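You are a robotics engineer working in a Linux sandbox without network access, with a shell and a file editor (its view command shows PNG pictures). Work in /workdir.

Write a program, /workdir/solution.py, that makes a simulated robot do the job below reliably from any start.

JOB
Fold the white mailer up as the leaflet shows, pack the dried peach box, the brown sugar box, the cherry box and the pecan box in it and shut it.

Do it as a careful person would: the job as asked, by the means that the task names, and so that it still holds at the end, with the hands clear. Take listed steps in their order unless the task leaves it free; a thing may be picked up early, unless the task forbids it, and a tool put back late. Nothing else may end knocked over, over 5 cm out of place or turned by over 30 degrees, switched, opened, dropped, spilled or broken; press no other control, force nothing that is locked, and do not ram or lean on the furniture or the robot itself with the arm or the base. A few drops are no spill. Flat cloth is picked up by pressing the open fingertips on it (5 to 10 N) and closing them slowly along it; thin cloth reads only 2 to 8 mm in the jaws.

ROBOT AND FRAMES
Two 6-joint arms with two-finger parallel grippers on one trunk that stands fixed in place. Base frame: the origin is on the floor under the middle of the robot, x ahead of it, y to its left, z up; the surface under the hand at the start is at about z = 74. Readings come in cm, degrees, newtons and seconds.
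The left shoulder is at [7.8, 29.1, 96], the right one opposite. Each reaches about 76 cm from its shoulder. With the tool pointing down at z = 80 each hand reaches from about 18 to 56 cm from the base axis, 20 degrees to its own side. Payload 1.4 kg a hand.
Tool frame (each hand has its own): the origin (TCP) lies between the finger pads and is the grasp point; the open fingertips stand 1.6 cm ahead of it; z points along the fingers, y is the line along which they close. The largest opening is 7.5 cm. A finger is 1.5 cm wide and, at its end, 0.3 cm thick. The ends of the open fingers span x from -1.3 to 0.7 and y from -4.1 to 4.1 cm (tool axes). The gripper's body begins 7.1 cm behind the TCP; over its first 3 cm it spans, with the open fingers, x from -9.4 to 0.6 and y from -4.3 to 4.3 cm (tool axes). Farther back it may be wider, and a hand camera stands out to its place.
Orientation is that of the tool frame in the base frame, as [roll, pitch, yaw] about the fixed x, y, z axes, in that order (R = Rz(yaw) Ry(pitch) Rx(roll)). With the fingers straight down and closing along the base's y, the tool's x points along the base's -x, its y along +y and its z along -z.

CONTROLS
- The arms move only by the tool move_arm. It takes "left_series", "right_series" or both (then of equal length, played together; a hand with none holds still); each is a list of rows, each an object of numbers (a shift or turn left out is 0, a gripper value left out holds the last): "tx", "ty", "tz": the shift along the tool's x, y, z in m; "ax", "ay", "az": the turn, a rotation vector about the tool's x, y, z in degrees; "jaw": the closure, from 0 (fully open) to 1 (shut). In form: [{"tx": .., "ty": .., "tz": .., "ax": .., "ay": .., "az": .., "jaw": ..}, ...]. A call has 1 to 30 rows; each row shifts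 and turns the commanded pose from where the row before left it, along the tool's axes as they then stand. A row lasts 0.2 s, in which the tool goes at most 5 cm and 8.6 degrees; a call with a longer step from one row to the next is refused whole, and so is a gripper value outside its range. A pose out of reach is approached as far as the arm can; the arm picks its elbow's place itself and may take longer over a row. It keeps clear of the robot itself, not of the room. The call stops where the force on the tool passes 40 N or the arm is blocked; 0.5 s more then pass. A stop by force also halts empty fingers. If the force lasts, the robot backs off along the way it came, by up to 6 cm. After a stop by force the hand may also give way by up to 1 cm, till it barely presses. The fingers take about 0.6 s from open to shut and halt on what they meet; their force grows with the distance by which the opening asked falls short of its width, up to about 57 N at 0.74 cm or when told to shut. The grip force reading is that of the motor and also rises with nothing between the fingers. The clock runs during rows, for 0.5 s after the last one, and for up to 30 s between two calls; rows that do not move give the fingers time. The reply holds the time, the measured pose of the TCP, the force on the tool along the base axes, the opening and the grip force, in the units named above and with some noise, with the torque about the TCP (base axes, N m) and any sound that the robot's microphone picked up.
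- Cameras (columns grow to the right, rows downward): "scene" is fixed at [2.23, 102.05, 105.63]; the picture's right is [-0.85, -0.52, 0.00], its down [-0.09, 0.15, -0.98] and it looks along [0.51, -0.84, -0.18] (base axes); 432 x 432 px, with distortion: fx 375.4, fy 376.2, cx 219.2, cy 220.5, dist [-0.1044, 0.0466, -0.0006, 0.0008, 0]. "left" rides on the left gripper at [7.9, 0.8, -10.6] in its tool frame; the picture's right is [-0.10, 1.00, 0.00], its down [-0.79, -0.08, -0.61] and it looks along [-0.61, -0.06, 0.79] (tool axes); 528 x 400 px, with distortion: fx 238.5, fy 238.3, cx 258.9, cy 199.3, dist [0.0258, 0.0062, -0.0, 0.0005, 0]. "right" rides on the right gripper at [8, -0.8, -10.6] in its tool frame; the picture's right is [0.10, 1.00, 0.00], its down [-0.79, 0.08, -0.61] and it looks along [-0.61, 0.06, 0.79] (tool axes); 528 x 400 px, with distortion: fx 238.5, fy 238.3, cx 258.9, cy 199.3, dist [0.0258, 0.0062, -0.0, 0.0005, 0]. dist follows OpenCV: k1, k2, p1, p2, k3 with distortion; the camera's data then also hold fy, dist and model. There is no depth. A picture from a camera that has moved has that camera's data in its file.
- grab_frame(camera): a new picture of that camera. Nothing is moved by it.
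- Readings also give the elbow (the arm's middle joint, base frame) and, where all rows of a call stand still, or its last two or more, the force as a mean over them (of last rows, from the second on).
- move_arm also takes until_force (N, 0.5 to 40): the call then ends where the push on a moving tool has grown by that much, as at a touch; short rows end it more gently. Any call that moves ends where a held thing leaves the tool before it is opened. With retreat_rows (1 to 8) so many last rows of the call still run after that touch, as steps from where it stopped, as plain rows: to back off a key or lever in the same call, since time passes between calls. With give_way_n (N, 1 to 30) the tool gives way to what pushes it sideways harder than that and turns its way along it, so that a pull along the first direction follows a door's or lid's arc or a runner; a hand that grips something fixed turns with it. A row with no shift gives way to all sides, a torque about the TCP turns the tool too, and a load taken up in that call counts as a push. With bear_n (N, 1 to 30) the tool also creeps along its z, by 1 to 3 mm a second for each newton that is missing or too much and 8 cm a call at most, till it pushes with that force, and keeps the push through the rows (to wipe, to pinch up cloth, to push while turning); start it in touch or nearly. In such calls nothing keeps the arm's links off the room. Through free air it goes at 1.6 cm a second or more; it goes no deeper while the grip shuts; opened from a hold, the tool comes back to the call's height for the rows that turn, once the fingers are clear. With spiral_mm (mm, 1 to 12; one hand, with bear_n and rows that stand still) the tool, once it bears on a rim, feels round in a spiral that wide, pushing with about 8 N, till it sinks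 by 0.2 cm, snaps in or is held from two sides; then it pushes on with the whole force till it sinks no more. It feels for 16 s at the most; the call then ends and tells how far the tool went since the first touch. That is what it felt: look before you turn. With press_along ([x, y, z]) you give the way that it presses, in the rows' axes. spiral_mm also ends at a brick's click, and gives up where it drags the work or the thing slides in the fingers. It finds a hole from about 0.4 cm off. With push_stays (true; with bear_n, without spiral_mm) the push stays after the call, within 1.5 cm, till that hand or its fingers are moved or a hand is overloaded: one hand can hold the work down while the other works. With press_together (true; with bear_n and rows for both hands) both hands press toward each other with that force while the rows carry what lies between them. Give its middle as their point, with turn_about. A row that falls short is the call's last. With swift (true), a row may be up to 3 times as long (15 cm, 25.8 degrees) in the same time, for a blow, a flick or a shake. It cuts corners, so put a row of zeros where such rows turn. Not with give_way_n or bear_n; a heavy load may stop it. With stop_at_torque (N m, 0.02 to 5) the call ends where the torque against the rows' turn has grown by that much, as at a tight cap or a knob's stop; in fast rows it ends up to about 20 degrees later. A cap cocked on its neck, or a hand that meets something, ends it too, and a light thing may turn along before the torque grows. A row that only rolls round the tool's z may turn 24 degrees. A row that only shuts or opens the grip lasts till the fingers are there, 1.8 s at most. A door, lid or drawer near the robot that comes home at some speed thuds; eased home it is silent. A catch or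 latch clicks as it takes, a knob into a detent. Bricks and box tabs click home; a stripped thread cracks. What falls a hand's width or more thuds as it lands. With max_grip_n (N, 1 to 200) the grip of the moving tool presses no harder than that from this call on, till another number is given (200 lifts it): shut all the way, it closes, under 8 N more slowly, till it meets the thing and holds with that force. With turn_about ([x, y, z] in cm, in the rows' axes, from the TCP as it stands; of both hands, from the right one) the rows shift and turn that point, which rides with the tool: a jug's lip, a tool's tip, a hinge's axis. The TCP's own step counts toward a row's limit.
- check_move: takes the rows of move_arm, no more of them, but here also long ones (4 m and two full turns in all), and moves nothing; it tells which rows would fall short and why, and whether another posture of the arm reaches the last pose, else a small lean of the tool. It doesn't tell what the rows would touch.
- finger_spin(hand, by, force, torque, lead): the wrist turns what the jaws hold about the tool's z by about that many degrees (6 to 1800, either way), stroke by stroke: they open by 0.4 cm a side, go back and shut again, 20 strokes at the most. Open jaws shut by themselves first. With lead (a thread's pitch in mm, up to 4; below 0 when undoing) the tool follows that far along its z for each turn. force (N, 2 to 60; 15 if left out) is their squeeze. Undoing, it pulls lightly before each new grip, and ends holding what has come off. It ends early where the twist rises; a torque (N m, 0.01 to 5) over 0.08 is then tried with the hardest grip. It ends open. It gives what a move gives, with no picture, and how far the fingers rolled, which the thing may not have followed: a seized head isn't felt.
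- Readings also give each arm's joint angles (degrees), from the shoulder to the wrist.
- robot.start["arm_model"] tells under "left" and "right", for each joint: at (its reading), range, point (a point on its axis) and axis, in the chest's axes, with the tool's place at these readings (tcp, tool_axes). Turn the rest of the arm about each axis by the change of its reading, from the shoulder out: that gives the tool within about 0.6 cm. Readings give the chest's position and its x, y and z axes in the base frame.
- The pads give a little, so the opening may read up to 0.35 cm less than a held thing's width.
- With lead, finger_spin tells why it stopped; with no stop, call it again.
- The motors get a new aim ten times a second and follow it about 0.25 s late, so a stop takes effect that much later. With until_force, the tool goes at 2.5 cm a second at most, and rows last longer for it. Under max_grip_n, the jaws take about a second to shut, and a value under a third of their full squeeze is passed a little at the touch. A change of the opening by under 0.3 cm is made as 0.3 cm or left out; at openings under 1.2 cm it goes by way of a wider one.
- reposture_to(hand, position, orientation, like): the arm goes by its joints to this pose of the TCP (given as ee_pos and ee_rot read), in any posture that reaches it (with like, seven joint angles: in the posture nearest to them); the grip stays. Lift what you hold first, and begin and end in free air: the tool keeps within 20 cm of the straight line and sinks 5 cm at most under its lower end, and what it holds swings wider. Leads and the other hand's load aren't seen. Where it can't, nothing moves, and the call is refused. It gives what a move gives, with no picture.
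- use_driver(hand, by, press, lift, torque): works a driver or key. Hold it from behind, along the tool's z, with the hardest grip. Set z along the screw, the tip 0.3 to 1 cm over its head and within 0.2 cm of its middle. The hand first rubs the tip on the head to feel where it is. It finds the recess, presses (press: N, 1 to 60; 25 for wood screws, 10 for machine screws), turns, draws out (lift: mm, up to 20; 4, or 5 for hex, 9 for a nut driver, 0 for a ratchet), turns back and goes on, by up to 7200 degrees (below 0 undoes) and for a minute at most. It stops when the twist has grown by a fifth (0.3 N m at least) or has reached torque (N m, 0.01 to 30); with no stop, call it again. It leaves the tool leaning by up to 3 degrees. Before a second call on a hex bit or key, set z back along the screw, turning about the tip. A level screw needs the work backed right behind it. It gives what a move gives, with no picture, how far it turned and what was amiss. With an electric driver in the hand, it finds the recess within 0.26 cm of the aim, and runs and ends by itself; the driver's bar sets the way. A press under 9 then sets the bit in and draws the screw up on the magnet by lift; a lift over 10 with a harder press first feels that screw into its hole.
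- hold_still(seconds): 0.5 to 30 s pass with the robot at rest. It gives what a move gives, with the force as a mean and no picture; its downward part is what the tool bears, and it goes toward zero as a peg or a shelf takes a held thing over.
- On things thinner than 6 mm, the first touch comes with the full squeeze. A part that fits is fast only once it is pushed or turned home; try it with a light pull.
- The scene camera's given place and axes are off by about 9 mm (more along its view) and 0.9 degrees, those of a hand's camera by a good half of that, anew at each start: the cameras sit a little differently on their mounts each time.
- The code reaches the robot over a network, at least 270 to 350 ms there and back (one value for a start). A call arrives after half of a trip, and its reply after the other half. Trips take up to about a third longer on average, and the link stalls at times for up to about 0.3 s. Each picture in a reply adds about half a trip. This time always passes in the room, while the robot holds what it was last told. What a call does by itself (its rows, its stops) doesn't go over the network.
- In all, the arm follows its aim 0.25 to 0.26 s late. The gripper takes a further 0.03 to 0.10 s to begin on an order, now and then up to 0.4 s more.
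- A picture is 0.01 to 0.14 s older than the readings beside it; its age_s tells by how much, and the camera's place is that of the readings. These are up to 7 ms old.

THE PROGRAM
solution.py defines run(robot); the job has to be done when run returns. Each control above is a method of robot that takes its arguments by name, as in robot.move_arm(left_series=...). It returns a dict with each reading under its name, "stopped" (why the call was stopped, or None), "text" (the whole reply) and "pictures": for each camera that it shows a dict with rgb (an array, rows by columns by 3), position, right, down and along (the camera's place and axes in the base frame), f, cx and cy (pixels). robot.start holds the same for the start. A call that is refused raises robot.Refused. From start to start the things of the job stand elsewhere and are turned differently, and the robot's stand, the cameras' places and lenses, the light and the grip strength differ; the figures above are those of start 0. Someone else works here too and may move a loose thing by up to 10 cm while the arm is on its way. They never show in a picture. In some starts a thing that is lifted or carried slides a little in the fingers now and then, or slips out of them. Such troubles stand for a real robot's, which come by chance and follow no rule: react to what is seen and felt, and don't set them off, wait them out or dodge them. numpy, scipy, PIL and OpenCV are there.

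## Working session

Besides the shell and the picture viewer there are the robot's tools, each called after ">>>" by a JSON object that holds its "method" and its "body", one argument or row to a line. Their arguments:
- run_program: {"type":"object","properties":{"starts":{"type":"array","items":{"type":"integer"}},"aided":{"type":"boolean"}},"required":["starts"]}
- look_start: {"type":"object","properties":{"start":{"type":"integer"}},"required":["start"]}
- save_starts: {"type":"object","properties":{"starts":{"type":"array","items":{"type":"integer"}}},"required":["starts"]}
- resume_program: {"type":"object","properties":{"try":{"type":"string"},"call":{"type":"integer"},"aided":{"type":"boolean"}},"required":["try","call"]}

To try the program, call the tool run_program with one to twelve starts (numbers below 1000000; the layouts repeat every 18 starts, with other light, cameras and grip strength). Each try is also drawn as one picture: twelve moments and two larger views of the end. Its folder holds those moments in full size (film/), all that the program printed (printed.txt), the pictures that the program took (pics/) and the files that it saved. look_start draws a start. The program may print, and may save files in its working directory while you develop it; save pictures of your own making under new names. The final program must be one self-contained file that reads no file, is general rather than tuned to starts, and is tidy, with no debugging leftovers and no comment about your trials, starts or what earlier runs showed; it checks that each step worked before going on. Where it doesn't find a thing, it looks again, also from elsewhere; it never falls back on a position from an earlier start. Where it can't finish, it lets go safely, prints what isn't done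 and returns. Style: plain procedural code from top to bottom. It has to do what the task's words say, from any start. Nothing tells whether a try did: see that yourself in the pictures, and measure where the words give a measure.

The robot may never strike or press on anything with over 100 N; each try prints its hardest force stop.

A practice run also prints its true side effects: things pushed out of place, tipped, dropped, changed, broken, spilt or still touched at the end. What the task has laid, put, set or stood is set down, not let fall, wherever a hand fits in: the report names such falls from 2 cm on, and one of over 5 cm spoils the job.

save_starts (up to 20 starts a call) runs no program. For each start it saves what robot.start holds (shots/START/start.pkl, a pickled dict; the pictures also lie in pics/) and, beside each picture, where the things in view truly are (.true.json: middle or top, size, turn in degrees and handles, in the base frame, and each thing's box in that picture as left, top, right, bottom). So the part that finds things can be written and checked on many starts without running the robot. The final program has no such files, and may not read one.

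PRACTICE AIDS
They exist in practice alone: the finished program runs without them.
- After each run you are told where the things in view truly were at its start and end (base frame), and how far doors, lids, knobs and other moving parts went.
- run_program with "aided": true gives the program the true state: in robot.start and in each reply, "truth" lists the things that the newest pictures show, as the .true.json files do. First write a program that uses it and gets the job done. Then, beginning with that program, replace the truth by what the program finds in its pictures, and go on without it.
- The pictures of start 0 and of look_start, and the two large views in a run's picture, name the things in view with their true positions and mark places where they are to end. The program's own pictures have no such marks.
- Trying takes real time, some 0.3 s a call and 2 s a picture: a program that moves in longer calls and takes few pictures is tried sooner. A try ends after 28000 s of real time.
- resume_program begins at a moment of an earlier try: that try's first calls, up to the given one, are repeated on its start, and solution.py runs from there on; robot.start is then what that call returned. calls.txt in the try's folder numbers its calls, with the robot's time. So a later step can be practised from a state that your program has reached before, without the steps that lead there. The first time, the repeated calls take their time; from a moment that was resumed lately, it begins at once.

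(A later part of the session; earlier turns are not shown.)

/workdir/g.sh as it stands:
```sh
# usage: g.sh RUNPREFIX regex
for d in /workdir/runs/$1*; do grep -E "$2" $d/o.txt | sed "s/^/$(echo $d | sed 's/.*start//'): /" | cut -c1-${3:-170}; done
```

>>> {"method": "run_program", "body": {
  "starts": [52,59,41,44,51,49],
  "aided": true
}}

```text
start 52: the program ran to its end; ended at 1210 s after 852 calls; force stops 0; side effects: none; picture: runs/104_start52/film.png
truly, at the start (base frame, cm): white mailer middle [35.7, 11.7, 74.1], turned -88.0 degrees; dried peach box middle [43.8, 44.9, 75.2], turned -49.0 degrees; white mailer inside top [36.1, 11.7, 74.3], turned -88.0 degrees; brown sugar box middle [55.9, -19.5, 75.2], turned 166.0 degrees; cherry box middle [53.7, 34.6, 75.0], turned -99.0 degrees; pecan box middle [44.4, -20.4, 75.0], turned -107.0 degrees; white mailer left wall top middle [35.0, 29.1, 74.1], turned to 0.0 degrees (shut 90.0, open 0.0); white mailer left inner wall middle [34.8, 33.1, 74.1], turned to 0.0 degrees (shut 90.0, open 0.0); white mailer left outer wall middle [35.1, 25.2, 74.1], turned to 0.0 degrees (shut 90.0, open 0.0); white mailer left back ear middle [44.8, 24.3, 74.1], turned to 0.0 degrees (shut 90.0, open 0.0); white mailer left front ear middle [25.5, 23.5, 74.1], turned to -0.0 degrees (shut 90.0, open 0.0); white mailer left lid wing middle [54.6, 23.9, 74.1], turned to 0.0 degrees (shut 90.0, open 0.0); white mailer back wall middle [45.5, 12.1, 74.1], turned to -0.0 degrees (shut 90.0, open 0.0); white mailer front wall middle [25.9, 11.3, 74.1], turned to 0.0 degrees (shut 90.0, open 0.0); white mailer lid middle [55.1, 12.5, 74.1], turned to -0.0 degrees (shut 90.0, open 0.0); white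 mailer right inner wall middle [36.6, -9.7, 74.1], turned to 0.0 degrees (shut 90.0, open 0.0)
truly, at the end (base frame, cm): white mailer left wall top middle [41.1, 9.2, 81.4], turned to 90.9 degrees (shut 90.0, open 0.0); white mailer right wall top middle [40.0, -9.8, 81.4], turned to 91.7 degrees (shut 90.0, open 0.0); white mailer left lid wing middle [41.2, 8.4, 78.5], turned to 89.2 degrees (shut 90.0, open 0.0); white mailer right lid wing middle [40.2, -9.1, 78.5], turned to 89.2 degrees (shut 90.0, open 0.0); white mailer left outer wall middle [41.2, 9.5, 77.8], turned to 89.6 degrees (shut 90.0, open 0.0); white mailer right outer wall middle [40.0, -10.2, 77.8], turned to 89.6 degrees (shut 90.0, open 0.0); white mailer left inner wall middle [41.1, 8.8, 77.8], turned to 88.5 degrees (shut 90.0, open 0.0); white mailer right inner wall middle [40.0, -9.4, 77.8], turned to 87.8 degrees (shut 90.0, open 0.0); white mailer lid middle [40.6, -0.3, 81.2], turned to 91.5 degrees (shut 90.0, open 0.0); white mailer back wall middle [46.7, -0.7, 77.8], turned to 90.7 degrees (shut 90.0, open 0.0); white mailer front wall middle [34.4, 0.0, 77.8], turned to 89.6 degrees (shut 90.0, open 0.0)
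truly, parts that move: white mailer left wall top turns from 90 (shut) to 0 (open) degrees: 0 at the start, 0 to 98.8 on the way, 90.9 at the end; white mailer left inner wall turns from 90 (shut) to 0 (open) degrees: 0 at the start, 0 to 110 on the way, 88.5 at the end; white mailer left outer wall turns from 90 (shut) to 0 (open) degrees: 0 at the start, 0 to 90.9 on the way, 89.6 at the end; white mailer left back ear turns from 90 (shut) to 0 (open) degrees: 0 at the start, -78.9 to 164.9 on the way, 89.6 at the end; white mailer left front ear turns from 90 (shut) to 0 (open) degrees: -0 at the start, -77.4 to 166 on the way, 89.5 at the end; white mailer left lid wing turns from 90 (shut) to 0 (open) degrees: 0 at the start, 0 to 89.8 on the way, 89.2 at the end; white mailer back wall turns from 90 (shut) to 0 (open) degrees: -0 at the start, -0 to 162 on the way, 90.7 at the end; white mailer front wall turns from 90 (shut) to 0 (open) degrees: 0 at the start, 0 to 161.1 on the way, 89.6 at the end
While trying to slide the mailer close: the side walls are not in the hands
The mailer is folded, packed and shut.

start 59: the program ran to its end; ended at 1614 s after 1142 calls; force stops 0; side effects: none; picture: runs/104_start59/film.png
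truly, at the start (base frame, cm): white mailer middle [39.6, -4.9, 74.1], turned -103.0 degrees; dried peach box middle [57.0, 34.0, 75.2], turned 83.0 degrees; white mailer inside top [40.0, -5.0, 74.3], turned -103.0 degrees; brown sugar box middle [52.3, -26.9, 75.2], turned 175.0 degrees; cherry box middle [50.6, 23.7, 75.0], turned 6.0 degrees; pecan box middle [33.8, -37.4, 75.0], turned -101.0 degrees; white mailer right wall top middle [35.7, -21.9, 74.1], turned to 0.0 degrees (shut 90.0, open 0.0); white mailer right outer wall middle [36.6, -18.1, 74.1], turned to -0.0 degrees (shut 90.0, open 0.0); white mailer right inner wall middle [34.9, -25.8, 74.1], turned to 0.0 degrees (shut 90.0, open 0.0); white mailer right back ear middle [46.3, -19.0, 74.1], turned to 0.0 degrees (shut 90.0, open 0.0); white mailer right front ear middle [27.5, -14.7, 74.1], turned to -0.0 degrees (shut 90.0, open 0.0); white mailer back wall middle [49.2, -7.1, 74.1], turned to -0.0 degrees (shut 90.0, open 0.0); white mailer right lid wing middle [56.0, -20.4, 74.1], turned to 0.0 degrees (shut 90.0, open 0.0); white mailer left front ear middle [32.9, 9.2, 74.1], turned to -0.0 degrees (shut 90.0, open 0.0); white mailer front wall middle [30.1, -2.7, 74.1], turned to 0.0 degrees (shut 90.0, open 0.0); white mailer left wall top middle [43.5, 12.2, 74.1], turned to 0.0 degrees (shut 90.0, open 0.0)
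truly, at the end (base frame, cm): white mailer middle [41.3, 1.9, 74.1], turned -89.0 degrees; dried peach box middle [47.2, 38.6, 75.2], turned -1.0 degrees; white mailer inside top [41.7, 1.9, 74.3], turned -89.0 degrees; brown sugar box middle [46.8, -39.4, 75.2], turned -179.0 degrees; cherry box middle [35.1, 38.5, 75.0], turned -1.0 degrees; pecan box middle [33.8, -37.4, 75.0], turned -101.0 degrees; white mailer left lid wing middle [51.6, 13.3, 86.0], turned to 19.8 degrees (shut 90.0, open 0.0); white mailer right lid wing middle [52.4, -9.4, 85.3], turned to 1.1 degrees (shut 90.0, open 0.0); white mailer left wall top middle [41.2, 11.4, 81.5], turned to 85.5 degrees (shut 90.0, open 0.0); white mailer right back ear middle [45.5, -9.2, 77.7], turned to 52.4 degrees (shut 90.0, open 0.0); white mailer left outer wall middle [41.2, 11.7, 77.8], turned to 89.6 degrees (shut 90.0, open 0.0); white mailer left inner wall middle [41.2, 11.0, 77.9], turned to 93.9 degrees (shut 90.0, open 0.0); white mailer right front ear middle [38.1, -7.8, 77.6], turned to 86.8 degrees (shut 90.0, open 0.0); white mailer left back ear middle [44.7, 11.4, 77.8], turned to 89.6 degrees (shut 90.0, open 0.0); white mailer left front ear middle [37.9, 11.4, 77.6], turned to 89.6 degrees (shut 90.0, open 0.0); white mailer lid middle [52.3, 2.0, 85.3], turned to -48.8 degrees (shut 90.0, open 0.0)
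truly, parts that move: white mailer right wall top turns from 90 (shut) to 0 (open) degrees: 0 at the start, -0.1 to 51.7 on the way, 28.4 at the end; white mailer right outer wall turns from 90 (shut) to 0 (open) degrees: -0 at the start, -0.1 to 9.9 on the way, 0 at the end; white mailer right inner wall turns from 90 (shut) to 0 (open) degrees: 0 at the start, -1.2 to 14.9 on the way, -0.6 at the end; white mailer right back ear turns from 90 (shut) to 0 (open) degrees: 0 at the start, -78.9 to 119.2 on the way, 52.4 at the end; white mailer right front ear turns from 90 (shut) to 0 (open) degrees: -0 at the start, -76.5 to 163 on the way, 86.8 at the end; white mailer back wall turns from 90 (shut) to 0 (open) degrees: -0 at the start, -0 to 161.9 on the way, 88.2 at the end; white mailer right lid wing turns from 90 (shut) to 0 (open) degrees: 0 at the start, 0 to 8.1 on the way, 1.1 at the end; white mailer left front ear turns from 90 (shut) to 0 (open) degrees: -0 at the start, -76.5 to 164.6 on the way, 89.6 at the end
While trying to set the cherry box aside: the cherry box is not in the hand
While trying to set the cherry box aside: the cherry box is not in the hand
While trying to set the brown sugar box aside: the brown sugar box is not in the hand
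While trying to fold the right ears in: stopped in row 18 (right hand): the arm was blocked (hand on something outside); the commanded pose is now the measured one
While trying to lock the right wall: the pictures show that it has not worked
While trying to lock the right wall: the pictures show that it has not worked
While trying to lock the right wall: the pictures show that it has not worked
While trying to lock the right wall: the pictures show that it has not worked
While trying to lock the right wall: the pictures show that it has not worked
Stopped: failed to lock the right wall. Not done: fold the mailer, pack the boxes, shut the mailer.

start 41: the program ran to its end; ended at 1328 s after 874 calls; force stops 0; side effects: none; picture: runs/104_start41/film.png
truly, at the start (base frame, cm): white mailer middle [39.6, -4.9, 74.1], turned -103.0 degrees; dried peach box middle [57.0, 34.0, 75.2], turned 83.0 degrees; white mailer inside top [40.0, -5.0, 74.3], turned -103.0 degrees; brown sugar box middle [52.3, -26.9, 75.2], turned 175.0 degrees; cherry box middle [50.6, 23.7, 75.0], turned 6.0 degrees; pecan box middle [33.8, -37.4, 75.0], turned -101.0 degrees; white mailer right outer wall middle [36.6, -18.1, 74.1], turned to -0.0 degrees (shut 90.0, open 0.0); white mailer right wall top middle [35.7, -21.9, 74.1], turned to 0.0 degrees (shut 90.0, open 0.0); white mailer right front ear middle [27.5, -14.7, 74.1], turned to -0.0 degrees (shut 90.0, open 0.0); white mailer right inner wall middle [34.9, -25.8, 74.1], turned to 0.0 degrees (shut 90.0, open 0.0); white mailer right back ear middle [46.3, -19.0, 74.1], turned to 0.0 degrees (shut 90.0, open 0.0); white mailer front wall middle [30.1, -2.7, 74.1], turned to 0.0 degrees (shut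 90.0, open 0.0); white mailer back wall middle [49.2, -7.1, 74.1], turned to -0.0 degrees (shut 90.0, open 0.0); white mailer right lid wing middle [56.0, -20.4, 74.1], turned to 0.0 degrees (shut 90.0, open 0.0); white mailer lid middle [58.6, -9.2, 74.1], turned to -0.0 degrees (shut 90.0, open 0.0); white mailer left outer wall middle [42.6, 8.3, 74.1], turned to 0.0 degrees (shut 90.0, open 0.0)
truly, at the end (base frame, cm): white mailer right wall top middle [40.7, -9.9, 81.4], turned to 91.4 degrees (shut 90.0, open 0.0); white mailer left wall top middle [41.0, 9.1, 81.4], turned to 91.5 degrees (shut 90.0, open 0.0); white mailer right lid wing middle [40.9, -9.1, 78.5], turned to 89.2 degrees (shut 90.0, open 0.0); white mailer left lid wing middle [41.1, 8.3, 78.5], turned to 89.2 degrees (shut 90.0, open 0.0); white mailer right outer wall middle [40.7, -10.3, 77.8], turned to 89.6 degrees (shut 90.0, open 0.0); white mailer left outer wall middle [41.0, 9.4, 77.8], turned to 89.6 degrees (shut 90.0, open 0.0); white mailer right inner wall middle [40.7, -9.5, 77.8], turned to 88.1 degrees (shut 90.0, open 0.0); white mailer left inner wall middle [41.0, 8.7, 77.8], turned to 87.9 degrees (shut 90.0, open 0.0); white mailer lid middle [40.9, -0.4, 81.2], turned to 91.5 degrees (shut 90.0, open 0.0); white mailer back wall middle [46.9, -0.5, 77.8], turned to 90.7 degrees (shut 90.0, open 0.0); white mailer front wall middle [34.7, -0.3, 77.8], turned to 89.6 degrees (shut 90.0, open 0.0); mailer leaflet middle [76.5, 31.9, 87.3], turned -89.0 degrees
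truly, parts that move: white mailer right outer wall turns from 90 (shut) to 0 (open) degrees: -0 at the start, -0.1 to 90.4 on the way, 89.6 at the end; white mailer right wall top turns from 90 (shut) to 0 (open) degrees: 0 at the start, 0 to 99.8 on the way, 91.4 at the end; white mailer right front ear turns from 90 (shut) to 0 (open) degrees: -0 at the start, -74.7 to 165.1 on the way, 89.5 at the end; white mailer right inner wall turns from 90 (shut) to 0 (open) degrees: 0 at the start, 0 to 100.7 on the way, 88.1 at the end; white mailer right back ear turns from 90 (shut) to 0 (open) degrees: 0 at the start, -78.9 to 150.8 on the way, 89.6 at the end; white mailer front wall turns from 90 (shut) to 0 (open) degrees: 0 at the start, 0 to 160.3 on the way, 89.6 at the end; white mailer back wall turns from 90 (shut) to 0 (open) degrees: -0 at the start, -0 to 161.8 on the way, 90.7 at the end; white mailer right lid wing turns from 90 (shut) to 0 (open) degrees: 0 at the start, 0 to 93.6 on the way, 89.2 at the end
While trying to slide the mailer close: the side walls are not in the hands
The mailer is folded, packed and shut.

start 44: the program ran to its end; ended at 1262 s after 850 calls; force stops 0; side effects: none; picture: runs/104_start44/film.png
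truly, at the start (base frame, cm): white mailer middle [32.7, 4.1, 74.1], turned -80.0 degrees; dried peach box middle [43.3, 41.8, 75.2], turned -15.0 degrees; white mailer inside top [33.1, 4.2, 74.3], turned -80.0 degrees; brown sugar box middle [66.3, -23.3, 75.2], turned -114.0 degrees; cherry box middle [50.4, 32.1, 75.0], turned 45.0 degrees; pecan box middle [53.8, -26.1, 75.0], turned 8.0 degrees; white mailer left back ear middle [40.0, 17.9, 74.1], turned to 0.0 degrees (shut 90.0, open 0.0); white mailer left wall top middle [29.6, 21.4, 74.1], turned to 0.0 degrees (shut 90.0, open 0.0); white mailer left outer wall middle [30.3, 17.4, 74.1], turned to 0.0 degrees (shut 90.0, open 0.0); white mailer left inner wall middle [28.9, 25.2, 74.1], turned to 0.0 degrees (shut 90.0, open 0.0); white mailer left lid wing middle [49.8, 18.8, 74.1], turned to 0.0 degrees (shut 90.0, open 0.0); white mailer back wall middle [42.3, 5.8, 74.1], turned to -0.0 degrees (shut 90.0, open 0.0); white mailer left front ear middle [21.0, 14.5, 74.1], turned to -0.0 degrees (shut 90.0, open 0.0); white mailer lid middle [51.8, 7.5, 74.1], turned to -0.0 degrees (shut 90.0, open 0.0); white mailer front wall middle [23.0, 2.4, 74.1], turned to 0.0 degrees (shut 90.0, open 0.0); white mailer tuck flap middle [60.9, 9.1, 74.1], turned to -0.0 degrees (shut 90.0, open 0.0)
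truly, at the end (base frame, cm): white mailer right wall top middle [39.7, -9.7, 81.4], turned to 92.6 degrees (shut 90.0, open 0.0); white mailer left wall top middle [39.6, 9.4, 81.4], turned to 91.9 degrees (shut 90.0, open 0.0); white mailer right lid wing middle [39.8, -8.9, 78.5], turned to 89.2 degrees (shut 90.0, open 0.0); white mailer left lid wing middle [39.8, 8.6, 78.5], turned to 89.2 degrees (shut 90.0, open 0.0); white mailer right outer wall middle [39.7, -10.0, 77.8], turned to 89.6 degrees (shut 90.0, open 0.0); white mailer right inner wall middle [39.7, -9.3, 77.8], turned to 86.8 degrees (shut 90.0, open 0.0); white mailer left outer wall middle [39.6, 9.7, 77.8], turned to 89.6 degrees (shut 90.0, open 0.0); white mailer left inner wall middle [39.6, 9.0, 77.8], turned to 87.6 degrees (shut 90.0, open 0.0); white mailer lid middle [39.7, -0.2, 81.2], turned to 91.5 degrees (shut 90.0, open 0.0); white mailer back wall middle [45.8, -0.2, 77.8], turned to 90.7 degrees (shut 90.0, open 0.0); white mailer front wall middle [33.5, -0.2, 77.8], turned to 89.6 degrees (shut 90.0, open 0.0)
truly, parts that move: white mailer left back ear turns from 90 (shut) to 0 (open) degrees: 0 at the start, -78.9 to 163.1 on the way, 89.6 at the end; white mailer left wall top turns from 90 (shut) to 0 (open) degrees: 0 at the start, 0 to 97.4 on the way, 91.9 at the end; white mailer left outer wall turns from 90 (shut) to 0 (open) degrees: 0 at the start, 0 to 90.9 on the way, 89.6 at the end; white mailer left inner wall turns from 90 (shut) to 0 (open) degrees: 0 at the start, 0 to 108.4 on the way, 87.6 at the end; white mailer left lid wing turns from 90 (shut) to 0 (open) degrees: 0 at the start, 0 to 89.4 on the way, 89.2 at the end; white mailer back wall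 turns from 90 (shut) to 0 (open) degrees: -0 at the start, -0 to 161.8 on the way, 90.7 at the end; white mailer left front ear turns from 90 (shut) to 0 (open) degrees: -0 at the start, -76.2 to 163.8 on the way, 89.6 at the end; white mailer lid turns from 90 (shut) to 0 (open) degrees: -0 at the start, -88.7 to 91.5 on the way, 91.5 at the end
The mailer is folded, packed and shut.

start 51: the program ran to its end; ended at 1373 s after 949 calls; force stops 0; side effects: none; picture: runs/104_start51/film.png
truly, at the start (base frame, cm): white mailer middle [27.2, 4.2, 74.1], turned -75.0 degrees; dried peach box middle [43.4, 36.2, 75.2], turned 34.0 degrees; white mailer inside top [27.6, 4.3, 74.3], turned -75.0 degrees; brown sugar box middle [64.0, -14.3, 75.2], turned 101.0 degrees; cherry box middle [53.9, 28.2, 75.0], turned 144.0 degrees; pecan box middle [45.7, -24.2, 75.0], turned -177.0 degrees; white mailer right outer wall middle [30.8, -8.8, 74.1], turned to -0.0 degrees (shut 90.0, open 0.0); white mailer right front ear middle [21.2, -10.2, 74.1], turned to -0.0 degrees (shut 90.0, open 0.0); white mailer right wall top middle [31.9, -12.6, 74.1], turned to 0.0 degrees (shut 90.0, open 0.0); white mailer right inner wall middle [32.9, -16.4, 74.1], turned to 0.0 degrees (shut 90.0, open 0.0); white mailer left back ear middle [33.3, 18.6, 74.1], turned to 0.0 degrees (shut 90.0, open 0.0); white mailer front wall middle [17.8, 1.6, 74.1], turned to 0.0 degrees (shut 90.0, open 0.0); white mailer left outer wall middle [23.6, 17.2, 74.1], turned to 0.0 degrees (shut 90.0, open 0.0); white mailer right back ear middle [39.8, -5.0, 74.1], turned to 0.0 degrees (shut 90.0, open 0.0); white mailer left wall top middle [22.6, 21.1, 74.1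], turned to 0.0 degrees (shut 90.0, open 0.0); white mailer back wall middle [36.7, 6.8, 74.1], turned to -0.0 degrees (shut 90.0, open 0.0)
truly, at the end (base frame, cm): white mailer right wall top middle [39.1, -9.6, 81.4], turned to 92.7 degrees (shut 90.0, open 0.0); white mailer left wall top middle [38.8, 9.4, 81.4], turned to 93.2 degrees (shut 90.0, open 0.0); white mailer right lid wing middle [39.2, -8.8, 78.5], turned to 89.2 degrees (shut 90.0, open 0.0); white mailer left lid wing middle [39.0, 8.6, 78.5], turned to 89.2 degrees (shut 90.0, open 0.0); white mailer right outer wall middle [39.1, -10.0, 77.8], turned to 89.6 degrees (shut 90.0, open 0.0); white mailer left outer wall middle [38.8, 9.7, 77.8], turned to 89.6 degrees (shut 90.0, open 0.0); white mailer right inner wall middle [39.1, -9.2, 77.8], turned to 86.7 degrees (shut 90.0, open 0.0); white mailer left inner wall middle [38.8, 9.0, 77.8], turned to 86.3 degrees (shut 90.0, open 0.0); white mailer lid middle [39.0, -0.1, 81.2], turned to 91.4 degrees (shut 90.0, open 0.0); white mailer back wall middle [45.0, 0.0, 77.8], turned to 90.8 degrees (shut 90.0, open 0.0); white mailer front wall middle [32.7, -0.2, 77.8], turned to 89.6 degrees (shut 90.0, open 0.0); mailer leaflet middle [70.5, 38.4, 87.3], turned -89.0 degrees
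truly, parts that move: white mailer right outer wall turns from 90 (shut) to 0 (open) degrees: -0 at the start, -0.4 to 90.4 on the way, 89.6 at the end; white mailer right front ear turns from 90 (shut) to 0 (open) degrees: -0 at the start, -77.7 to 165.1 on the way, 89.6 at the end; white mailer right wall top turns from 90 (shut) to 0 (open) degrees: 0 at the start, 0 to 99.6 on the way, 92.7 at the end; white mailer right inner wall turns from 90 (shut) to 0 (open) degrees: 0 at the start, 0 to 103.4 on the way, 86.7 at the end; white mailer left back ear turns from 90 (shut) to 0 (open) degrees: 0 at the start, -78.9 to 161.6 on the way, 89.6 at the end; white mailer front wall turns from 90 (shut) to 0 (open) degrees: 0 at the start, 0 to 161.2 on the way, 89.6 at the end; white mailer left outer wall turns from 90 (shut) to 0 (open) degrees: 0 at the start, 0 to 90.6 on the way, 89.6 at the end; white mailer right back ear turns from 90 (shut) to 0 (open) degrees: 0 at the start, -78.9 to 154.1 on the way, 89.6 at the end
While trying to raise the front wall: the pictures show that it has not worked
The mailer is folded, packed and shut.

start 49: the program ran to its end; ended at 1223 s after 858 calls; force stops 0; side effects: none; picture: runs/104_start49/film.png
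truly, at the start (base frame, cm): white mailer middle [36.2, 9.8, 74.1], turned -94.0 degrees; dried peach box middle [45.8, 40.7, 75.2], turned 174.0 degrees; white mailer inside top [36.6, 9.8, 74.3], turned -94.0 degrees; brown sugar box middle [47.0, -27.4, 75.2], turned 78.0 degrees; cherry box middle [55.0, 30.2, 75.0], turned -30.0 degrees; pecan box middle [68.8, -14.5, 75.0], turned 10.0 degrees; white mailer left inner wall middle [37.6, 31.2, 74.1], turned to 0.0 degrees (shut 90.0, open 0.0); screw band middle [32.7, 88.1, 74.8], turned -90.0 degrees; white mailer left wall top middle [37.4, 27.3, 74.1], turned to 0.0 degrees (shut 90.0, open 0.0); screw band middle [41.5, 88.1, 74.8], turned -90.0 degrees; white mailer left front ear middle [27.4, 22.7, 74.1], turned to -0.0 degrees (shut 90.0, open 0.0); white mailer left outer wall middle [37.1, 23.3, 74.1], turned to 0.0 degrees (shut 90.0, open 0.0); white mailer right inner wall middle [34.7, -11.5, 74.1], turned to 0.0 degrees (shut 90.0, open 0.0); jam jar middle [50.4, 88.0, 77.3], turned -95.0 degrees; white mailer right wall top middle [35.0, -7.6, 74.1], turned to 0.0 degrees (shut 90.0, open 0.0)
truly, at the end (base frame, cm): white mailer left wall top middle [39.6, 9.1, 81.4], turned to 92.0 degrees (shut 90.0, open 0.0); white mailer right wall top middle [39.5, -9.9, 81.4], turned to 91.9 degrees (shut 90.0, open 0.0); white mailer left lid wing middle [39.7, 8.3, 78.5], turned to 89.2 degrees (shut 90.0, open 0.0); white mailer right lid wing middle [39.6, -9.1, 78.5], turned to 89.2 degrees (shut 90.0, open 0.0); white mailer left outer wall middle [39.6, 9.4, 77.8], turned to 89.6 degrees (shut 90.0, open 0.0); white mailer right outer wall middle [39.5, -10.3, 77.8], turned to 89.6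 degrees (shut 90.0, open 0.0); white mailer left inner wall middle [39.6, 8.7, 77.8], turned to 87.5 degrees (shut 90.0, open 0.0); white mailer right inner wall middle [39.5, -9.5, 77.8], turned to 87.5 degrees (shut 90.0, open 0.0); white mailer lid middle [39.6, -0.4, 81.2], turned to 91.5 degrees (shut 90.0, open 0.0); white mailer back wall middle [45.6, -0.4, 77.8], turned to 90.7 degrees (shut 90.0, open 0.0); white mailer front wall middle [33.3, -0.4, 77.8], turned to 89.6 degrees (shut 90.0, open 0.0)
truly, parts that move: white mailer left inner wall turns from 90 (shut) to 0 (open) degrees: 0 at the start, 0 to 109.2 on the way, 87.5 at the end; white mailer left wall top turns from 90 (shut) to 0 (open) degrees: 0 at the start, 0 to 97.3 on the way, 92 at the end; white mailer left front ear turns from 90 (shut) to 0 (open) degrees: -0 at the start, -77.2 to 162.3 on the way, 89.5 at the end; white mailer left outer wall turns from 90 (shut) to 0 (open) degrees: 0 at the start, 0 to 91.2 on the way, 89.6 at the end; white mailer right inner wall turns from 90 (shut) to 0 (open) degrees: 0 at the start, 0 to 109.5 on the way, 87.5 at the end; white mailer right wall top turns from 90 (shut) to 0 (open) degrees: 0 at the start, 0 to 99.7 on the way, 91.9 at the end; white mailer left back ear turns from 90 (shut) to 0 (open) degrees: 0 at the start, -78.9 to 162.2 on the way, 89.6 at the end; white mailer front wall turns from 90 (shut) to 0 (open) degrees: 0 at the start, 0 to 161.1 on the way, 89.6 at the end
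The mailer is folded, packed and shut.
```

```bash
cd /workdir; sed -n '/roll_side_wall/,$p' runs/104_start59/o.txt | cut -c1-200 | head -50; sh g.sh 104 'under' 200
```

```text
488 == roll_side_wall [look B+3] F=88 
492 clamp B=88 l(-1.2 9.3 4.1) e(-0.1 -0.1 -0.2) F(-0 1 -10) w0.87 
496 STOP stopped in row 18 (right hand): the arm was blocked (hand on something outside); the commanded pose is now the measured one B=89 rbe=119 rW=8 M(41.1 -1.6 0.1 -4.6) 
496 TROUBLE stopped in row 18 (right hand): the arm was blocked (hand on s fold_ears:1437>fold_ear:1406>go:351 
540 held bro 1.67 (-0.3 0.0)(-1.2 -0.0) L=-48 rbe=66 rW=1 M(41.4 0.1 0.0 1.1) 
543 held bro 1.52 (-0.1 0.0)(-1.1 -0.1) 
572 == look_around 
576 clamp l(-1.1 9.3 4.2) e(-0.0 -0.1 -0.1) F(-0 1 -11) w0.87 
582 pinch F=89 rfe=163 M(41.5 0.4 0.0 1.7) r(-5.4 5.7 3.1) e(0.3 0.2 0.1) F(-1 -1 -0) w1.82 
598 == fold_ears lI=97 rfe=87 
602 clamp l(-1.1 9.4 4.1) e(-0.0 -0.0 -0.2) F(-1 2 -9) w0.87 
606 load (-0.4 24.7 0.0) M(41.5 0.7 0.0 1.7) 
608 pried (-0.2 21.9 6.5)(-0.0 4.2 -2.9) rO=4 rt=32 rI=15 
612 under rO=-0 rt=15 rI=2 r(0.3 24.0 1.3) e(-0.2 0.8 -0.0) F(1 -3 -2) 
630 up rt=24 rI=-1 r(-1.5 8.5 4.7) e(-1.1 0.3 -1.0) F(1 -0 0) w7.5 
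638 roll163 lt=83 rfe=100 r(-0.6 7.4 2.4) e(-0.3 -1.8 -0.8) F(0 -0 0) w3.95 
642 roll180 rfe=90 r(-0.5 9.1 2.7) e(-0.2 -0.9 -0.5) F(-0 0 -1) w2.18 
646 click F=91 r(-0.7 9.4 2.4) e(-0.3 -0.4 -0.6) F(-0 1 -1) w0.73 
664 == roll_side_wall rfe=87 rbe=54 
664 TROUBLE the pictures show that it has not worked require:814 
710 == look_around 
714 clamp M(41.5 1.0 0.1 1.7) l(-1.1 9.4 4.0) e(-0.0 -0.1 -0.3) F(-1 2 -9) w0.87 
716 under r(0.5 23.3 1.4) e(0.1 0.1 0.1) F(0 -0 -0) 
734 up r(-1.7 8.6 4.6) e(-1.3 0.4 -1.1) F(0 -1 -0) w7.5 
742 roll163 rfe=102 r(-0.7 7.5 2.3) e(-0.4 -1.6 -0.9) F(0 -0 1) w3.92 
746 roll180 rfe=95 r(-0.6 9.1 2.6) e(-0.3 -0.9 -0.5) F(-0 0 -1) w2.02 
750 click rfe=88 r(-0.8 9.6 2.4) e(-0.4 -0.2 -0.6) F(-0 0 -3) w0.81 
768 == roll_side_wall 
768 TROUBLE the pictures show that it has not worked require:814 
814 == look_around 
818 clamp M(41.4 1.3 0.1 1.7) l(-1.2 9.5 4.0) e(-0.1 0.0 -0.3) F(-1 2 -9) w0.87 
820 under r(0.4 23.3 1.5) e(-0.1 0.1 0.1) F(0 -1 -1) 
838 up rt=27 r(-1.7 8.6 4.4) e(-1.4 0.3 -1.3) F(0 0 1) w7.5 
846 roll163 rfe=102 r(-0.7 7.6 2.2) e(-0.4 -1.6 -1.1) F(-0 -0 2) w3.92 
850 roll180 rfe=93 r(-0.5 9.2 2.8) e(-0.2 -0.8 -0.4) F(0 -0 -1) w2.07 
854 click rfe=88 r(-0.8 9.6 2.6) e(-0.5 -0.3 -0.4) F(0 0 -3) w0.81 
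872 == roll_side_wall 
872 TROUBLE the pictures show that it has not worked require:814 
918 == look_around 
922 clamp M(41.4 1.6 0.1 1.1) l(-1.0 9.5 4.1) e(0.0 0.0 -0.2) F(-1 1 -9) w0.87 
924 under r(0.2 23.3 1.3) e(-0.3 0.1 -0.0) F(0 -1 -1) 
942 up r(-1.4 8.6 4.5) e(-1.1 0.3 -1.2) F(0 -0 0) w7.5 
950 roll163 rfe=104 r(-0.6 7.4 2.3) e(-0.3 -1.7 -1.0) F(0 -0 0) w3.78 
954 roll180 rfe=93 r(-0.6 9.1 2.6) e(-0.3 -0.9 -0.6) F(-0 0 -1) w2.21 
958 click lt=85 rfe=89 r(-0.7 9.5 2.5) e(-0.4 -0.3 -0.5) F(-0 0 -2) w0.76 
976 == roll_side_wall lI=95 
976 TROUBLE the pictures show that it has not worked require:814 
1022 == look_around 
1026 clamp l(-1.0 9.3 4.0) e(0.1 -0.1 -0.2) F(-1 1 -9) w0.87 
1028 under r(0.5 23.2 1.3) e(-0.0 0.0 -0.1) F(0 -0 -0) 
41: 323 under lI=2 l(0.4 24.0 1.1) e(-0.1 0.8 -0.2) F(1 -3 -1) 
41: 434 under rO=0 rt=16 rI=3 r(0.1 23.8 1.0) e(-0.4 0.6 -0.3) F(1 -2 -1) 
44: 333 under lt=19 lI=4 l(0.4 23.8 1.5) e(-0.1 0.6 0.2) F(1 -3 -2) 
44: 442 under rO=-0 rI=2 r(0.1 24.0 1.0) e(-0.4 0.8 -0.3) F(1 -3 0) 
49: 341 under lt=18 lI=4 l(0.2 23.8 1.4) e(-0.3 0.6 0.1) F(1 -3 -2) 
49: 450 under rO=-0 rt=18 rI=4 r(0.2 23.7 1.1) e(-0.3 0.5 -0.2) F(1 -2 -0) 
51: 428 under lt=18 lI=6 l(0.2 23.7 1.3) e(-0.2 0.5 -0.0) F(1 -2 -1) 
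51: 537 under rt=16 rI=3 r(0.0 24.0 0.8) e(-0.5 0.7 -0.5) F(1 -3 -1) 
52: 323 under lt=15 lI=9 l(0.3 23.5 1.3) e(-0.2 0.3 -0.0) F(1 -2 -1) 
52: 432 under rO=-0 rt=14 rI=3 r(0.0 24.0 0.8) e(-0.4 0.8 -0.5) F(1 -3 -1) 
59: 432 under lt=17 lI=4 l(0.2 23.8 1.2) e(-0.3 0.6 -0.1) F(1 -3 -2) 
59: 612 under rO=-0 rt=15 rI=2 r(0.3 24.0 1.3) e(-0.2 0.8 -0.0) F(1 -3 -2) 
59: 716 under r(0.5 23.3 1.4) e(0.1 0.1 0.1) F(0 -0 -0) 
59: 820 under r(0.4 23.3 1.5) e(-0.1 0.1 0.1) F(0 -1 -1) 
59: 924 under r(0.2 23.3 1.3) e(-0.3 0.1 -0.0) F(0 -1 -1) 
59: 1028 under r(0.5 23.2 1.3) e(-0.0 0.0 -0.1) F(0 -0 -0) 
```

```bash
cd /workdir; cat src/g_look.py src/j_lid.py
```

```text
# ---------------------------------------------------------------- looking at the mailer

LOOK_POSES = [((-5, 16, 21), leaning(5, 0, -35)), ((0, 14, 21), leaning(0, 20, -90))]
RANGES = {'front': (0, 120), 'back': (0, 120), 'lid': (-90, 95), 'flap': (-10, 130), 'ear': (-90, 120),
          'outer': (0, 100), 'inner': (0, 105), 'wing': (-6, 95)}


def panel_edges():
    """A map of which panel each point of the flat blank is on, and points on the panels' edges.

    Each point comes with its panel, its outward normal and the panel whose crease it is on (0 on a cut edge).
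    """
    chart, names, rows = np.full((1600, 1600), 255, np.uint8), list(PANELS), []
    for i, (*_, outline) in enumerate(PANELS.values()):
        cv2.fillPoly(chart, [np.round(np.array(outline) * 20 + 800).astype(np.int32)], i)
    for i, (parent, _, _, outline) in enumerate(PANELS.values()):
        corners = np.c_[outline, np.zeros(len(outline))]
        sense = np.sign(cv2.contourArea(np.array(outline, np.float32), True))
        for start, end in zip(corners, np.roll(corners, -1, 0)):
            count, normal = round(norm(end - start) / 1.4), sense * np.cross(end - start, UP) / norm(end - start)
            for share in (np.arange(count) + .5) / max(count, 1):
                point = start + share * (end - start)
                beyond = int(chart[tuple(np.round((point + .08 * normal)[1::-1] * 20 + 800).astype(int))])
                joined = beyond != 255 and (names[beyond] == parent or PANELS[names[beyond]][0] == names[i])
                rows.append((point, i, normal, max(i, beyond) * joined))
    points, panel, normals, crease = map(np.array, zip(*rows))
    return SimpleNamespace(chart=chart, points=points, panel=panel, normals=normals, crease=crease)


EDGES = panel_edges()
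CORNERS = [np.c_[outline, np.zeros(len(outline))] for *_, outline in PANELS.values()]


def edge_points(poses, inset=0.0):
    shifts, rotations = (each[EDGES.panel] for each in poses)
    return shifts + np.einsum('nij,nj->ni', rotations, EDGES.points - inset * EDGES.normals)


def toward(poses, eye):
    """For each edge point, the step from the middle of the card to the face that is seen."""
    shifts, normals = poses[0], poses[1][:, :, 2]
    return (HALF * normals * np.sign(((eye - shifts) * normals).sum(1, keepdims=True)))[EDGES.panel]


def visible_edges(views, state):
    """For each picture: the pixels of the edge points, the outward directions there and how well each should show."""
    poses = shifts, rotations = panel_poses(state)
    points, inside = edge_points(poses), edge_points(poses, .25)
    along = np.cross(points - inside, rotations[EDGES.panel, :, 2])
    flat = ((inside - shifts[:, None]) @ rotations).astype(np.float32)
    sharpness = np.array([1] + [min(abs(state[name]) / 50, 1) for name in PANELS][1:])[EDGES.crease]
    for view in views:
        eye = ((view.camera[0] - shifts[:, None]) @ rotations).astype(np.float32)
        panel, point = np.nonzero(flat[..., 2] * np.sign(eye[..., 2]) < -.05)
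        start, end = eye[panel, 0], flat[panel, point]
        cells = np.clip((start + (end - start) * start[:, 2:] / (start - end)[:, 2:]) * 20 + 800.5, 0, 1599).astype(int)
        weights = sharpness.copy()
        weights[point[EDGES.chart[cells[:, 1], cells[:, 0]] == panel]] = 0
        on_face = np.array([points, inside, points + along]) + toward(poses, view.camera[0])
        pixels, inward, onward = project(view, on_face)
        across = (onward - pixels)[:, ::-1] * [1, -1]
        length = norm(across) + 1e-9
        yield pixels, across * (np.sign(((pixels - inward) * across).sum(1)) / length)[:, None], weights * length


def gather_evidence(view):
    """Works out where a picture speaks for card, and where for an edge of it in each of eight directions."""
    def reach(height):
        return on_level(view, np.c_[columns.ravel(), lines.ravel()], height)[:, 0].reshape(lines.shape)

    lines, columns = np.indices(view.free.shape)
    view.free = view.free * (np.minimum(*map(reach, TRUNK_HEIGHTS)) > TRUNK + .5)
    bright = np.clip(view.rgb[..., 0] / np.percentile(view.rgb[..., 0], 98) * 10 - 1.6, 0, 1)
    # Upright card takes on some of the table's colour.
    card = np.clip((view.tint - ARM[view.hand].white + .4) / .16, -1, bright) * view.free
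    # Other white things stand beyond the part of the table that is worked on.
    view.area = np.minimum(card, np.where((reach(0) > 5) & (reach(0) < 59), 1, .25))[::2, ::2].astype(np.float32)
    slope = np.gradient(np.log(view.rgb[..., 2] + 15))
    near_card = cv2.dilate((card > 0).astype(np.float32), np.ones((7, 7)))
    view.edges = []
    for angle in np.arange(8) * 22.5:
        step = abs(slope[1] * cos(angle) + slope[0] * sin(angle))
        edge = np.clip(step / .06 - .15, 0, 1) * (step / (np.hypot(*slope) + 1e-6)) ** 6 * near_card
        edge = cv2.GaussianBlur(cv2.dilate(edge.astype(np.float32), np.ones((3, 3))), (0, 0), 1.2)
        view.edges.append((edge - .3) * view.free)
    view.edges = np.array(view.edges)


def agreement(views, state):
    """How well the mailer in a state covers the card in the pictures, and how well its edges lie on theirs."""
    corners = np.concatenate([shift + each @ rotation.T for each, shift, rotation in zip(CORNERS, *panel_poses(state))])
    ends, total = np.cumsum([len(each) for each in CORNERS]), 0
    for view, (pixels, across, weights) in zip(views, visible_edges(views, state)):
        covered, outline = np.zeros(view.area.shape, np.uint8), (project(view, corners) * 4).astype(np.int32)
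        for each, end in zip(CORNERS, ends):
            cv2.fillConvexPoly(covered, outline[end - len(each):end], 1, shift=3)
        column, line = np.clip(pixels + .5, 0, np.array(view.free.shape[::-1]) - 1).astype(int).T
        direction = np.round(np.arctan2(across[:, 1], across[:, 0]) * 8 / np.pi).astype(int) % 8
        total += view.edges[direction, line, column] @ weights + .1 * (view.area * covered).sum()
    return total


def search_state(views, state, expected):
    """Improves a state by trying other places, and other angles for each crease."""
    def merit(trial):
        return agreement(views, trial) - 8 * sum(min(abs(trial[name] - expected[name]) / 25, 1) for name in PANELS)

    def changed(change, amount):
        return {**state, **{key: state[key] + amount * share for key, share in change.items()}}

    for step in (4, 2, 1, .4):
        for change in ({'x': 1}, {'y': 1}, {'yaw': 3}):
            state = max((changed(change, step * amount) for amount in (0, -1, 1)), key=merit)
    for name, (parent, *_) in PANELS.items():
        kind = name.split()[-1]
        if kind in RANGES:
            coupled = {'inner': [{name: 1, parent: 1}], 'back': [{name: 1}, {name: 1, 'lid': -1}]}
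            for change in coupled.get(kind, [{name: 1}]):
                for amounts in (np.arange(*RANGES[kind], 12 / len(change)) - state[name], (-4, 4)):
                    state = max((changed(change, amount) for amount in (0, *amounts)), key=merit)
    return state


def refine_state(views, state, cameras):
    """Fits a state, and small errors in the cameras' places, to the nearest edges in the pictures."""
    def unpack(x):
        errors = x[len(state):].reshape(-1, 6)
        return (dict(zip(state, start + x[:len(state)] * spread)),
                [(camera[0] + .15 * error[:3], turned(.4 * error[3:]) @ camera[1])
                 for camera, error in zip(cameras, errors)])

    def misses(x):
        trial, moved = unpack(x)
        poses = panel_poses(trial)
        points, rows = edge_points(poses), []
        for view, camera, (good, pixels, across) in zip(views, moved, found):
            miss = ((project(view, (points + toward(poses, view.camera[0]))[good], camera) - pixels) * across).sum(1)
            rows.append(.7 * np.sign(miss) * np.sqrt(np.log1p((3 * miss / span) ** 2)))
        return np.concatenate([x, *rows])

    start = np.array(list(state.values()))
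    spread = np.array([{'x': 2, 'y': 2, 'floor': 0}.get(key, 6) for key in state])
    x = np.zeros(len(state) + 6 * len(views))
    for span in (6, 4, 2.5):
        found, offsets = [], np.arange(-span, span + .01, .25)
        for view, (pixels, across, weights) in zip(views, visible_edges(views, state)):
            lines = pixels[:, None] + offsets[:, None] * across[:, None]
            inner, outer = (sample(view.rgb[..., 2], lines + sign * across[:, None]) for sign in (-1, 1))
            drop = (inner - outer) / (inner.max(1, keepdims=True) + 15)
            strength = np.maximum(drop, -.5 * drop) * (1 - .5 * (offsets / span) ** 2)
            offset = offsets[strength.argmax(1)]
            good = (weights > .6) & (strength.max(1) > .04) & (abs(offset) < span) & (sample(view.free, pixels) > .9)
            found.append((good, (pixels + offset[:, None] * across)[good], across[good]))
        x = least_squares(misses, x, max_nfev=6).x
        state, moved = unpack(x)
        for view, camera in zip(views, moved):
            view.camera = camera
    return state


def fit_mailer(views, expected):
    """The state of the mailer that the pictures show, beginning from what is expected or from what was before."""
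    cameras, expected = [view.camera for view in views], {**MAILER, **expected}
    for view in views:
        gather_evidence(view)
    state = max((expected, MAILER), key=lambda trial: agreement(views, trial))
    for _ in range(5):
        before = agreement(views, state)
        state = refine_state(views, search_state(views, state, expected), cameras)
        if agreement(views, state) < before + 25:
            break
    return state


def withdraw():
    """Lifts both hands clear of the mailer, and out to their own sides."""
    plans = {}
    for hand in HANDS:
        position, rotation = ARM[hand].pose
        above = np.array([*position[:2], max(position[2], TABLE + 17)])
        aside = SIDE[hand] * max(15 - SIDE[hand] * (position[1] - MAILER['y']), 0)
        plans[hand] = [press(hand, 0, 1), way((above, rotation)), way((above + [0, aside, 0], rotation))]
    move(plans, max_grip_n=200)


def look(expected=None):
    """Finds out how the mailer lies and how far each crease is folded."""
    withdraw()
    views = []
    for pose in LOOK_POSES:
        move({hand: swing(hand, at(hand, *pose, width=0)) + [way(rows=1)] for hand in HANDS})
        views += [photograph(hand) for hand in HANDS]
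    MAILER.update(fit_mailer(views, expected or {}))
    dev_look(expected or {})  #D


# ---------------------------------------------------------------- shutting the lid

WING_PLACE = (31, 0, 0)


def on_lid(lid, along, aside=0, flap=0, out=0):
    """A point on the outside of the lid, or out on its flap."""
    return [DEPTH, aside, HEIGHT + HALF] + rot_y(-90 - lid) @ [along, 0, 0] + rot_y(-90 - lid - flap) @ [out, 0, -HALF]


def fingertip(hand, point, pitch=0, roll=35, finger=0, width=0, **more):
    """A waypoint for the far (1) or near (-1) fingertip of a hand that reaches in from its side."""
    return at(hand, point, leaning(pitch, roll, -90), (0, finger * width / 2, 1.6), width=width, **more)


def slide_open_mailer(place):
    """Takes the open mailer by both side walls and slides it to a place."""
    def wall(hand, height, **more):
        return at(hand, [-1, 9.45, height], leaning(5), **more)

    move({hand: swing(hand, wall(hand, 13, width=3.5)) for hand in HANDS})
    move({hand: [wall(hand, 5.5, pace=1.5), way(width=0, rows=5)] for hand in HANDS}, max_grip_n=GRIP_FORCE)
    note('walls', *HANDS)  #D
    require(all(.6 < opening(hand) < 1.3 for hand in HANDS), 'the side walls are not in the hands')
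    assume_place(place)
    move({hand: [wall(hand, 5.8, rows=12), wall(hand, 5.5, rows=2)] for hand in HANDS})
    for hand in HANDS:
        let_go(hand, 3)
    look()


def square_up_mailer():
    """Pushes the half-shut mailer to the working place by its back or front wall, and then by both side walls."""
    def finger(hand, x, y, z=3.5, **more):
        return at(hand, [x, y, z], leaning(0, 44, 90), (.6, 0, 1.6), **more)

    if mailer_is_at(WORK_PLACE):
        return
    end = np.sign(MAILER['x'] - WORK_PLACE[0] + 1)
    move({hand: swing(hand, finger(hand, 8.5 * end, 18, 12, width=0)) for hand in HANDS})
    move({hand: [finger(hand, 8.5 * end, 13), finger(hand, 8.5 * end, 7.5), finger(hand, 6.7 * end, 7.5, rows=3)]
          for hand in HANDS})
    note('behind', *HANDS)  #D
    assume_place([WORK_PLACE[0], MAILER['y'], 0])
    move({hand: [finger(hand, 6.7 * end, 7.5, rows=10), way(rows=2), finger(hand, 8 * end, 7.5, rows=2),
                 finger(hand, 8 * end, 13), finger(hand, 0, 13, width=OPEN), finger(hand, 0, 10.5, rows=3)]
          for hand in HANDS})
    note('along', *HANDS)  #D
    assume_place(WORK_PLACE)
    move({hand: [finger(hand, 0, 10, push=[0, -6], rows=8), way(rows=3), finger(hand, 0, 10.5, push=0, rows=3),
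                 finger(hand, 0, 15)] for hand in HANDS})
    look()


def wings_are_in():
    return MAILER['lid'] > 35 and min(MAILER['left wing'], MAILER['right wing']) > 75


def fold_wings():
    """Folds both wings square, and brings the lid down by them until they are between the side walls."""
    def wing(hand, lid, angle, out=4.2, beside=0.0, deeper=0.0, lift=0.0, **more):
        point, attitude = on_wing(90, lid, angle, 48, 6.8, out)
        return at(hand, point + attitude @ [0, beside, deeper] + lift * UP, attitude, **more)

    achieve('slide the mailer close', mailer_is_at, slide_open_mailer, WING_PLACE)
    lid, place = MAILER['lid'] + MAILER['back'] - 90, mailer_place()
    beside = {hand: 3.4 * np.tan(np.radians(38 - MAILER[hand + ' wing'])) for hand in HANDS}
    move({hand: swing(hand, at(hand, [2, 22, 18], leaning(5), width=OPEN)) for hand in HANDS})
    move({hand: [wing(hand, lid, 38, 8, beside[hand], 2), wing(hand, lid, 38, 4.2, beside[hand], pace=1),
                 way(width=2.5, rows=2), wing(hand, lid, 38, width=0, rows=4), way(rows=2)] for hand in HANDS})
    note('grip', *HANDS)  #D
    require(all(opening(hand) > .08 for hand in HANDS), "the lid's wings are not in the hands")
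    # The angles of lid and wings, how far the mailer is slid away and lifted, and the torque.
    keys = [(lid, 38, 0, 0, 0), (-30, 90, 2.5, .8, -3), (0, 91, 7, 1, -8), (20, 91, 11, 1, -11), (39, 91, 13, .5, -12)]
    for pair in zip(keys, keys[1:]):
        plans = {hand: [] for hand in HANDS}
        for lid, angle, away, lift, torque in through(pair, 10):
            assume_place(place + [away, 0, 0])
            for hand in HANDS:
                plans[hand].append(wing(hand, lid, angle, lift=lift, push=[.5, 0, .7, 0, torque], rows=1))
        move(plans)
        pair[1][0] in (0, 39) and note('wings', *HANDS)  #D

    let_go('right', 2)
    go('right', back_off('right', 4), at('right', [-5, 16, 14], leaning(65)), at('right', [-3, 20, 20], leaning(30)))
    go('right', fingertip('right', [0, 16, 27], 0, 35, 1, 5.5), fingertip('right', [1.5, 1, 25], 0, 35, 1, OPEN),
       fingertip('right', on_lid(33, 11.3, 1) + [1, 0, 2], 0, 25, 1, OPEN),
       fingertip('right', on_lid(36, 11.3, 1), 0, 25, 1, 5, push=[-1, 0, -2], rows=3))
    note('on', 'right')  #D
    let_go('left', 2)
    go('left', back_off('left', 4), at('left', [-5, 16, 14], leaning(65)), at('left', [-7, 26, 22], leaning(20)))
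    ways = []
    for *place, lid in np.linspace([*mailer_place(), 38], [*WORK_PLACE, 50], 12):
        assume_place(place)
        ways.append(fingertip('right', on_lid(lid, 11.3, 1), 0, 25, 1, 7.4 * sin(lid) + .7, push=[-1, 0, -4], rows=1))
    go('right', *ways)
    go('right', *[fingertip('right', on_lid(lid, 11.3, 1), 0, 25, 1, OPEN, push=-5 * UP, rows=1)
                  for lid in range(53, 78, 4)])
    note('down', 'right')  #D
    lift_off('right', 9)
    look({'lid': 58, 'left wing': 88, 'right wing': 88})


def crease_flap():
    """Holds the lid down and bends its flap over the front wall."""
    hand, holder = 'right', 'left'

    def on_flap(angle, force, radius=4.3, **more):
        return fingertip(hand, [-DEPTH, 0, 7.6] + rot_y(-angle) @ [-radius, 0, 0], 5 + .3 * angle,
                         push=-force * rot_y(-angle) @ UP, **more)

    square_up_mailer()
    go(holder, fingertip(holder, on_lid(MAILER['lid'], 9, 2) + 4 * UP),
       fingertip(holder, on_lid(MAILER['lid'] - 4, 9, 1.5)))
    go(holder, *[fingertip(holder, on_lid(lid, 9, 1.5), push=-3 * UP, rows=1)
                 for lid in np.linspace(MAILER['lid'], 88, 9)])
    go(holder, fingertip(holder, on_lid(58, 9, 2), push=0, rows=4), fingertip(holder, [3.5, 1.5, 11]))
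    move({holder: [fingertip(holder, [3.5, 1, 7.8], push=-5 * UP, rows=6), press(holder, -12 * UP)],
          hand: [fingertip(hand, [-10.5, 12, 20], 5), fingertip(hand, [-10.5, 1, 17], 5)]})
    note('hold', holder)  #D
    go(hand, on_flap(-12, 0, pace=1.5), on_flap(-4, 3, rows=2))
    go(hand, *[on_flap(angle, 6, rows=1) for angle in range(5, 51, 5)])
    note('bent', hand)  #D
    wait(3)
    go(hand, *[on_flap(angle, 0, rows=1) for angle in range(45, 10, -10)], on_flap(0, 0, 9))
    lift_off(holder, 4)
    look({'lid': 71, 'flap': 27})


def flap_is_in():
    return MAILER['lid'] > 59 and MAILER['flap'] > 75


def tuck_flap():
    """Folds the flap under the lid, and leads its edge in behind the front wall. The other hand backs the mailer."""
    hand, holder = 'right', 'left'

    def on_edge(lid, flap, force, **more):
        return at(hand, on_lid(lid, LID, -.5, flap, FLAP), leaning(20, 35, -90), (0, .73, -.2), width=0,
                  push=[force], **more)

    def on_face(lid, flap, force, width, **more):
        return fingertip(hand, on_lid(lid, LID, -.5, flap, 4.2), 38, 35, -1, width,
                         push=-force * rot_y(90 - lid - flap) @ UP, **more)

    def lead(waypoint, keys):
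        for pair in zip(keys, keys[1:]):
            move({hand: [waypoint(*key, rows=1) for key in through(pair, 6)],
                  holder: [press(holder, [-pair[1][2]], 6)]})
            note(f'{pair[1]}', hand)  #D

    square_up_mailer()
    lid, flap = MAILER['lid'], MAILER['flap']
    move({holder: [fingertip(holder, [9, -.5, 14]), fingertip(holder, [8.3, -.5, 5], -4),
                   fingertip(holder, [7.2, -.5, 5], -4, rows=3)],
          hand: [fingertip(hand, [-15, 8, 18], 20)]})
    if lid > 56:
        go(hand, fingertip(hand, [-14.4, -.5, 9], 13), on_edge(lid, flap, 0, pace=1))
        lead(on_edge, [(lid, flap, 0), (64, max(55, flap + 10), 2), (58, 80, 2), (54, 100, 2), (52, 112, 2)])
        wait(2)
        lead(on_edge, [(52, 112, 2), (50, 50, 0)])
    go(hand, fingertip(hand, [-14, 0, 15], 30), on_face(50, 35, 0, 6))
    note('ready', hand)  #D
    lead(on_face, [(50, 35, 0, 6), (50, 65, 0, 6), (50, 90, 1, 6), (50, 115, 3, 6), (58, 115, 3, 4.5),
                   (68, 107, 2, 4.5)])
    move({hand: [on_face(68, 100, 0, 6, rows=4), fingertip(hand, [-9, 0, 12], 38, 35, -1, OPEN)],
          holder: [press(holder, 0, 4)]})
    go(holder, fingertip(holder, [8.3, -.5, 6]))
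    look({'lid': 64, 'flap': 100})


def lid_is_shut():
    return MAILER['lid'] + MAILER['back'] > 176 and flap_is_in()


def press_lid():
    go('right', fingertip('right', [-3.5, 1, 18], 5, 25), fingertip('right', [-3.5, 1, 14], 5, 25),
       fingertip('right', [-4.5, 1, 7.7], 5, 25, push=-8 * UP, pace=1))
    note('press', 'right')  #D
    lift_off('right', 8)
    look({'lid': 90, 'flap': 88})
```

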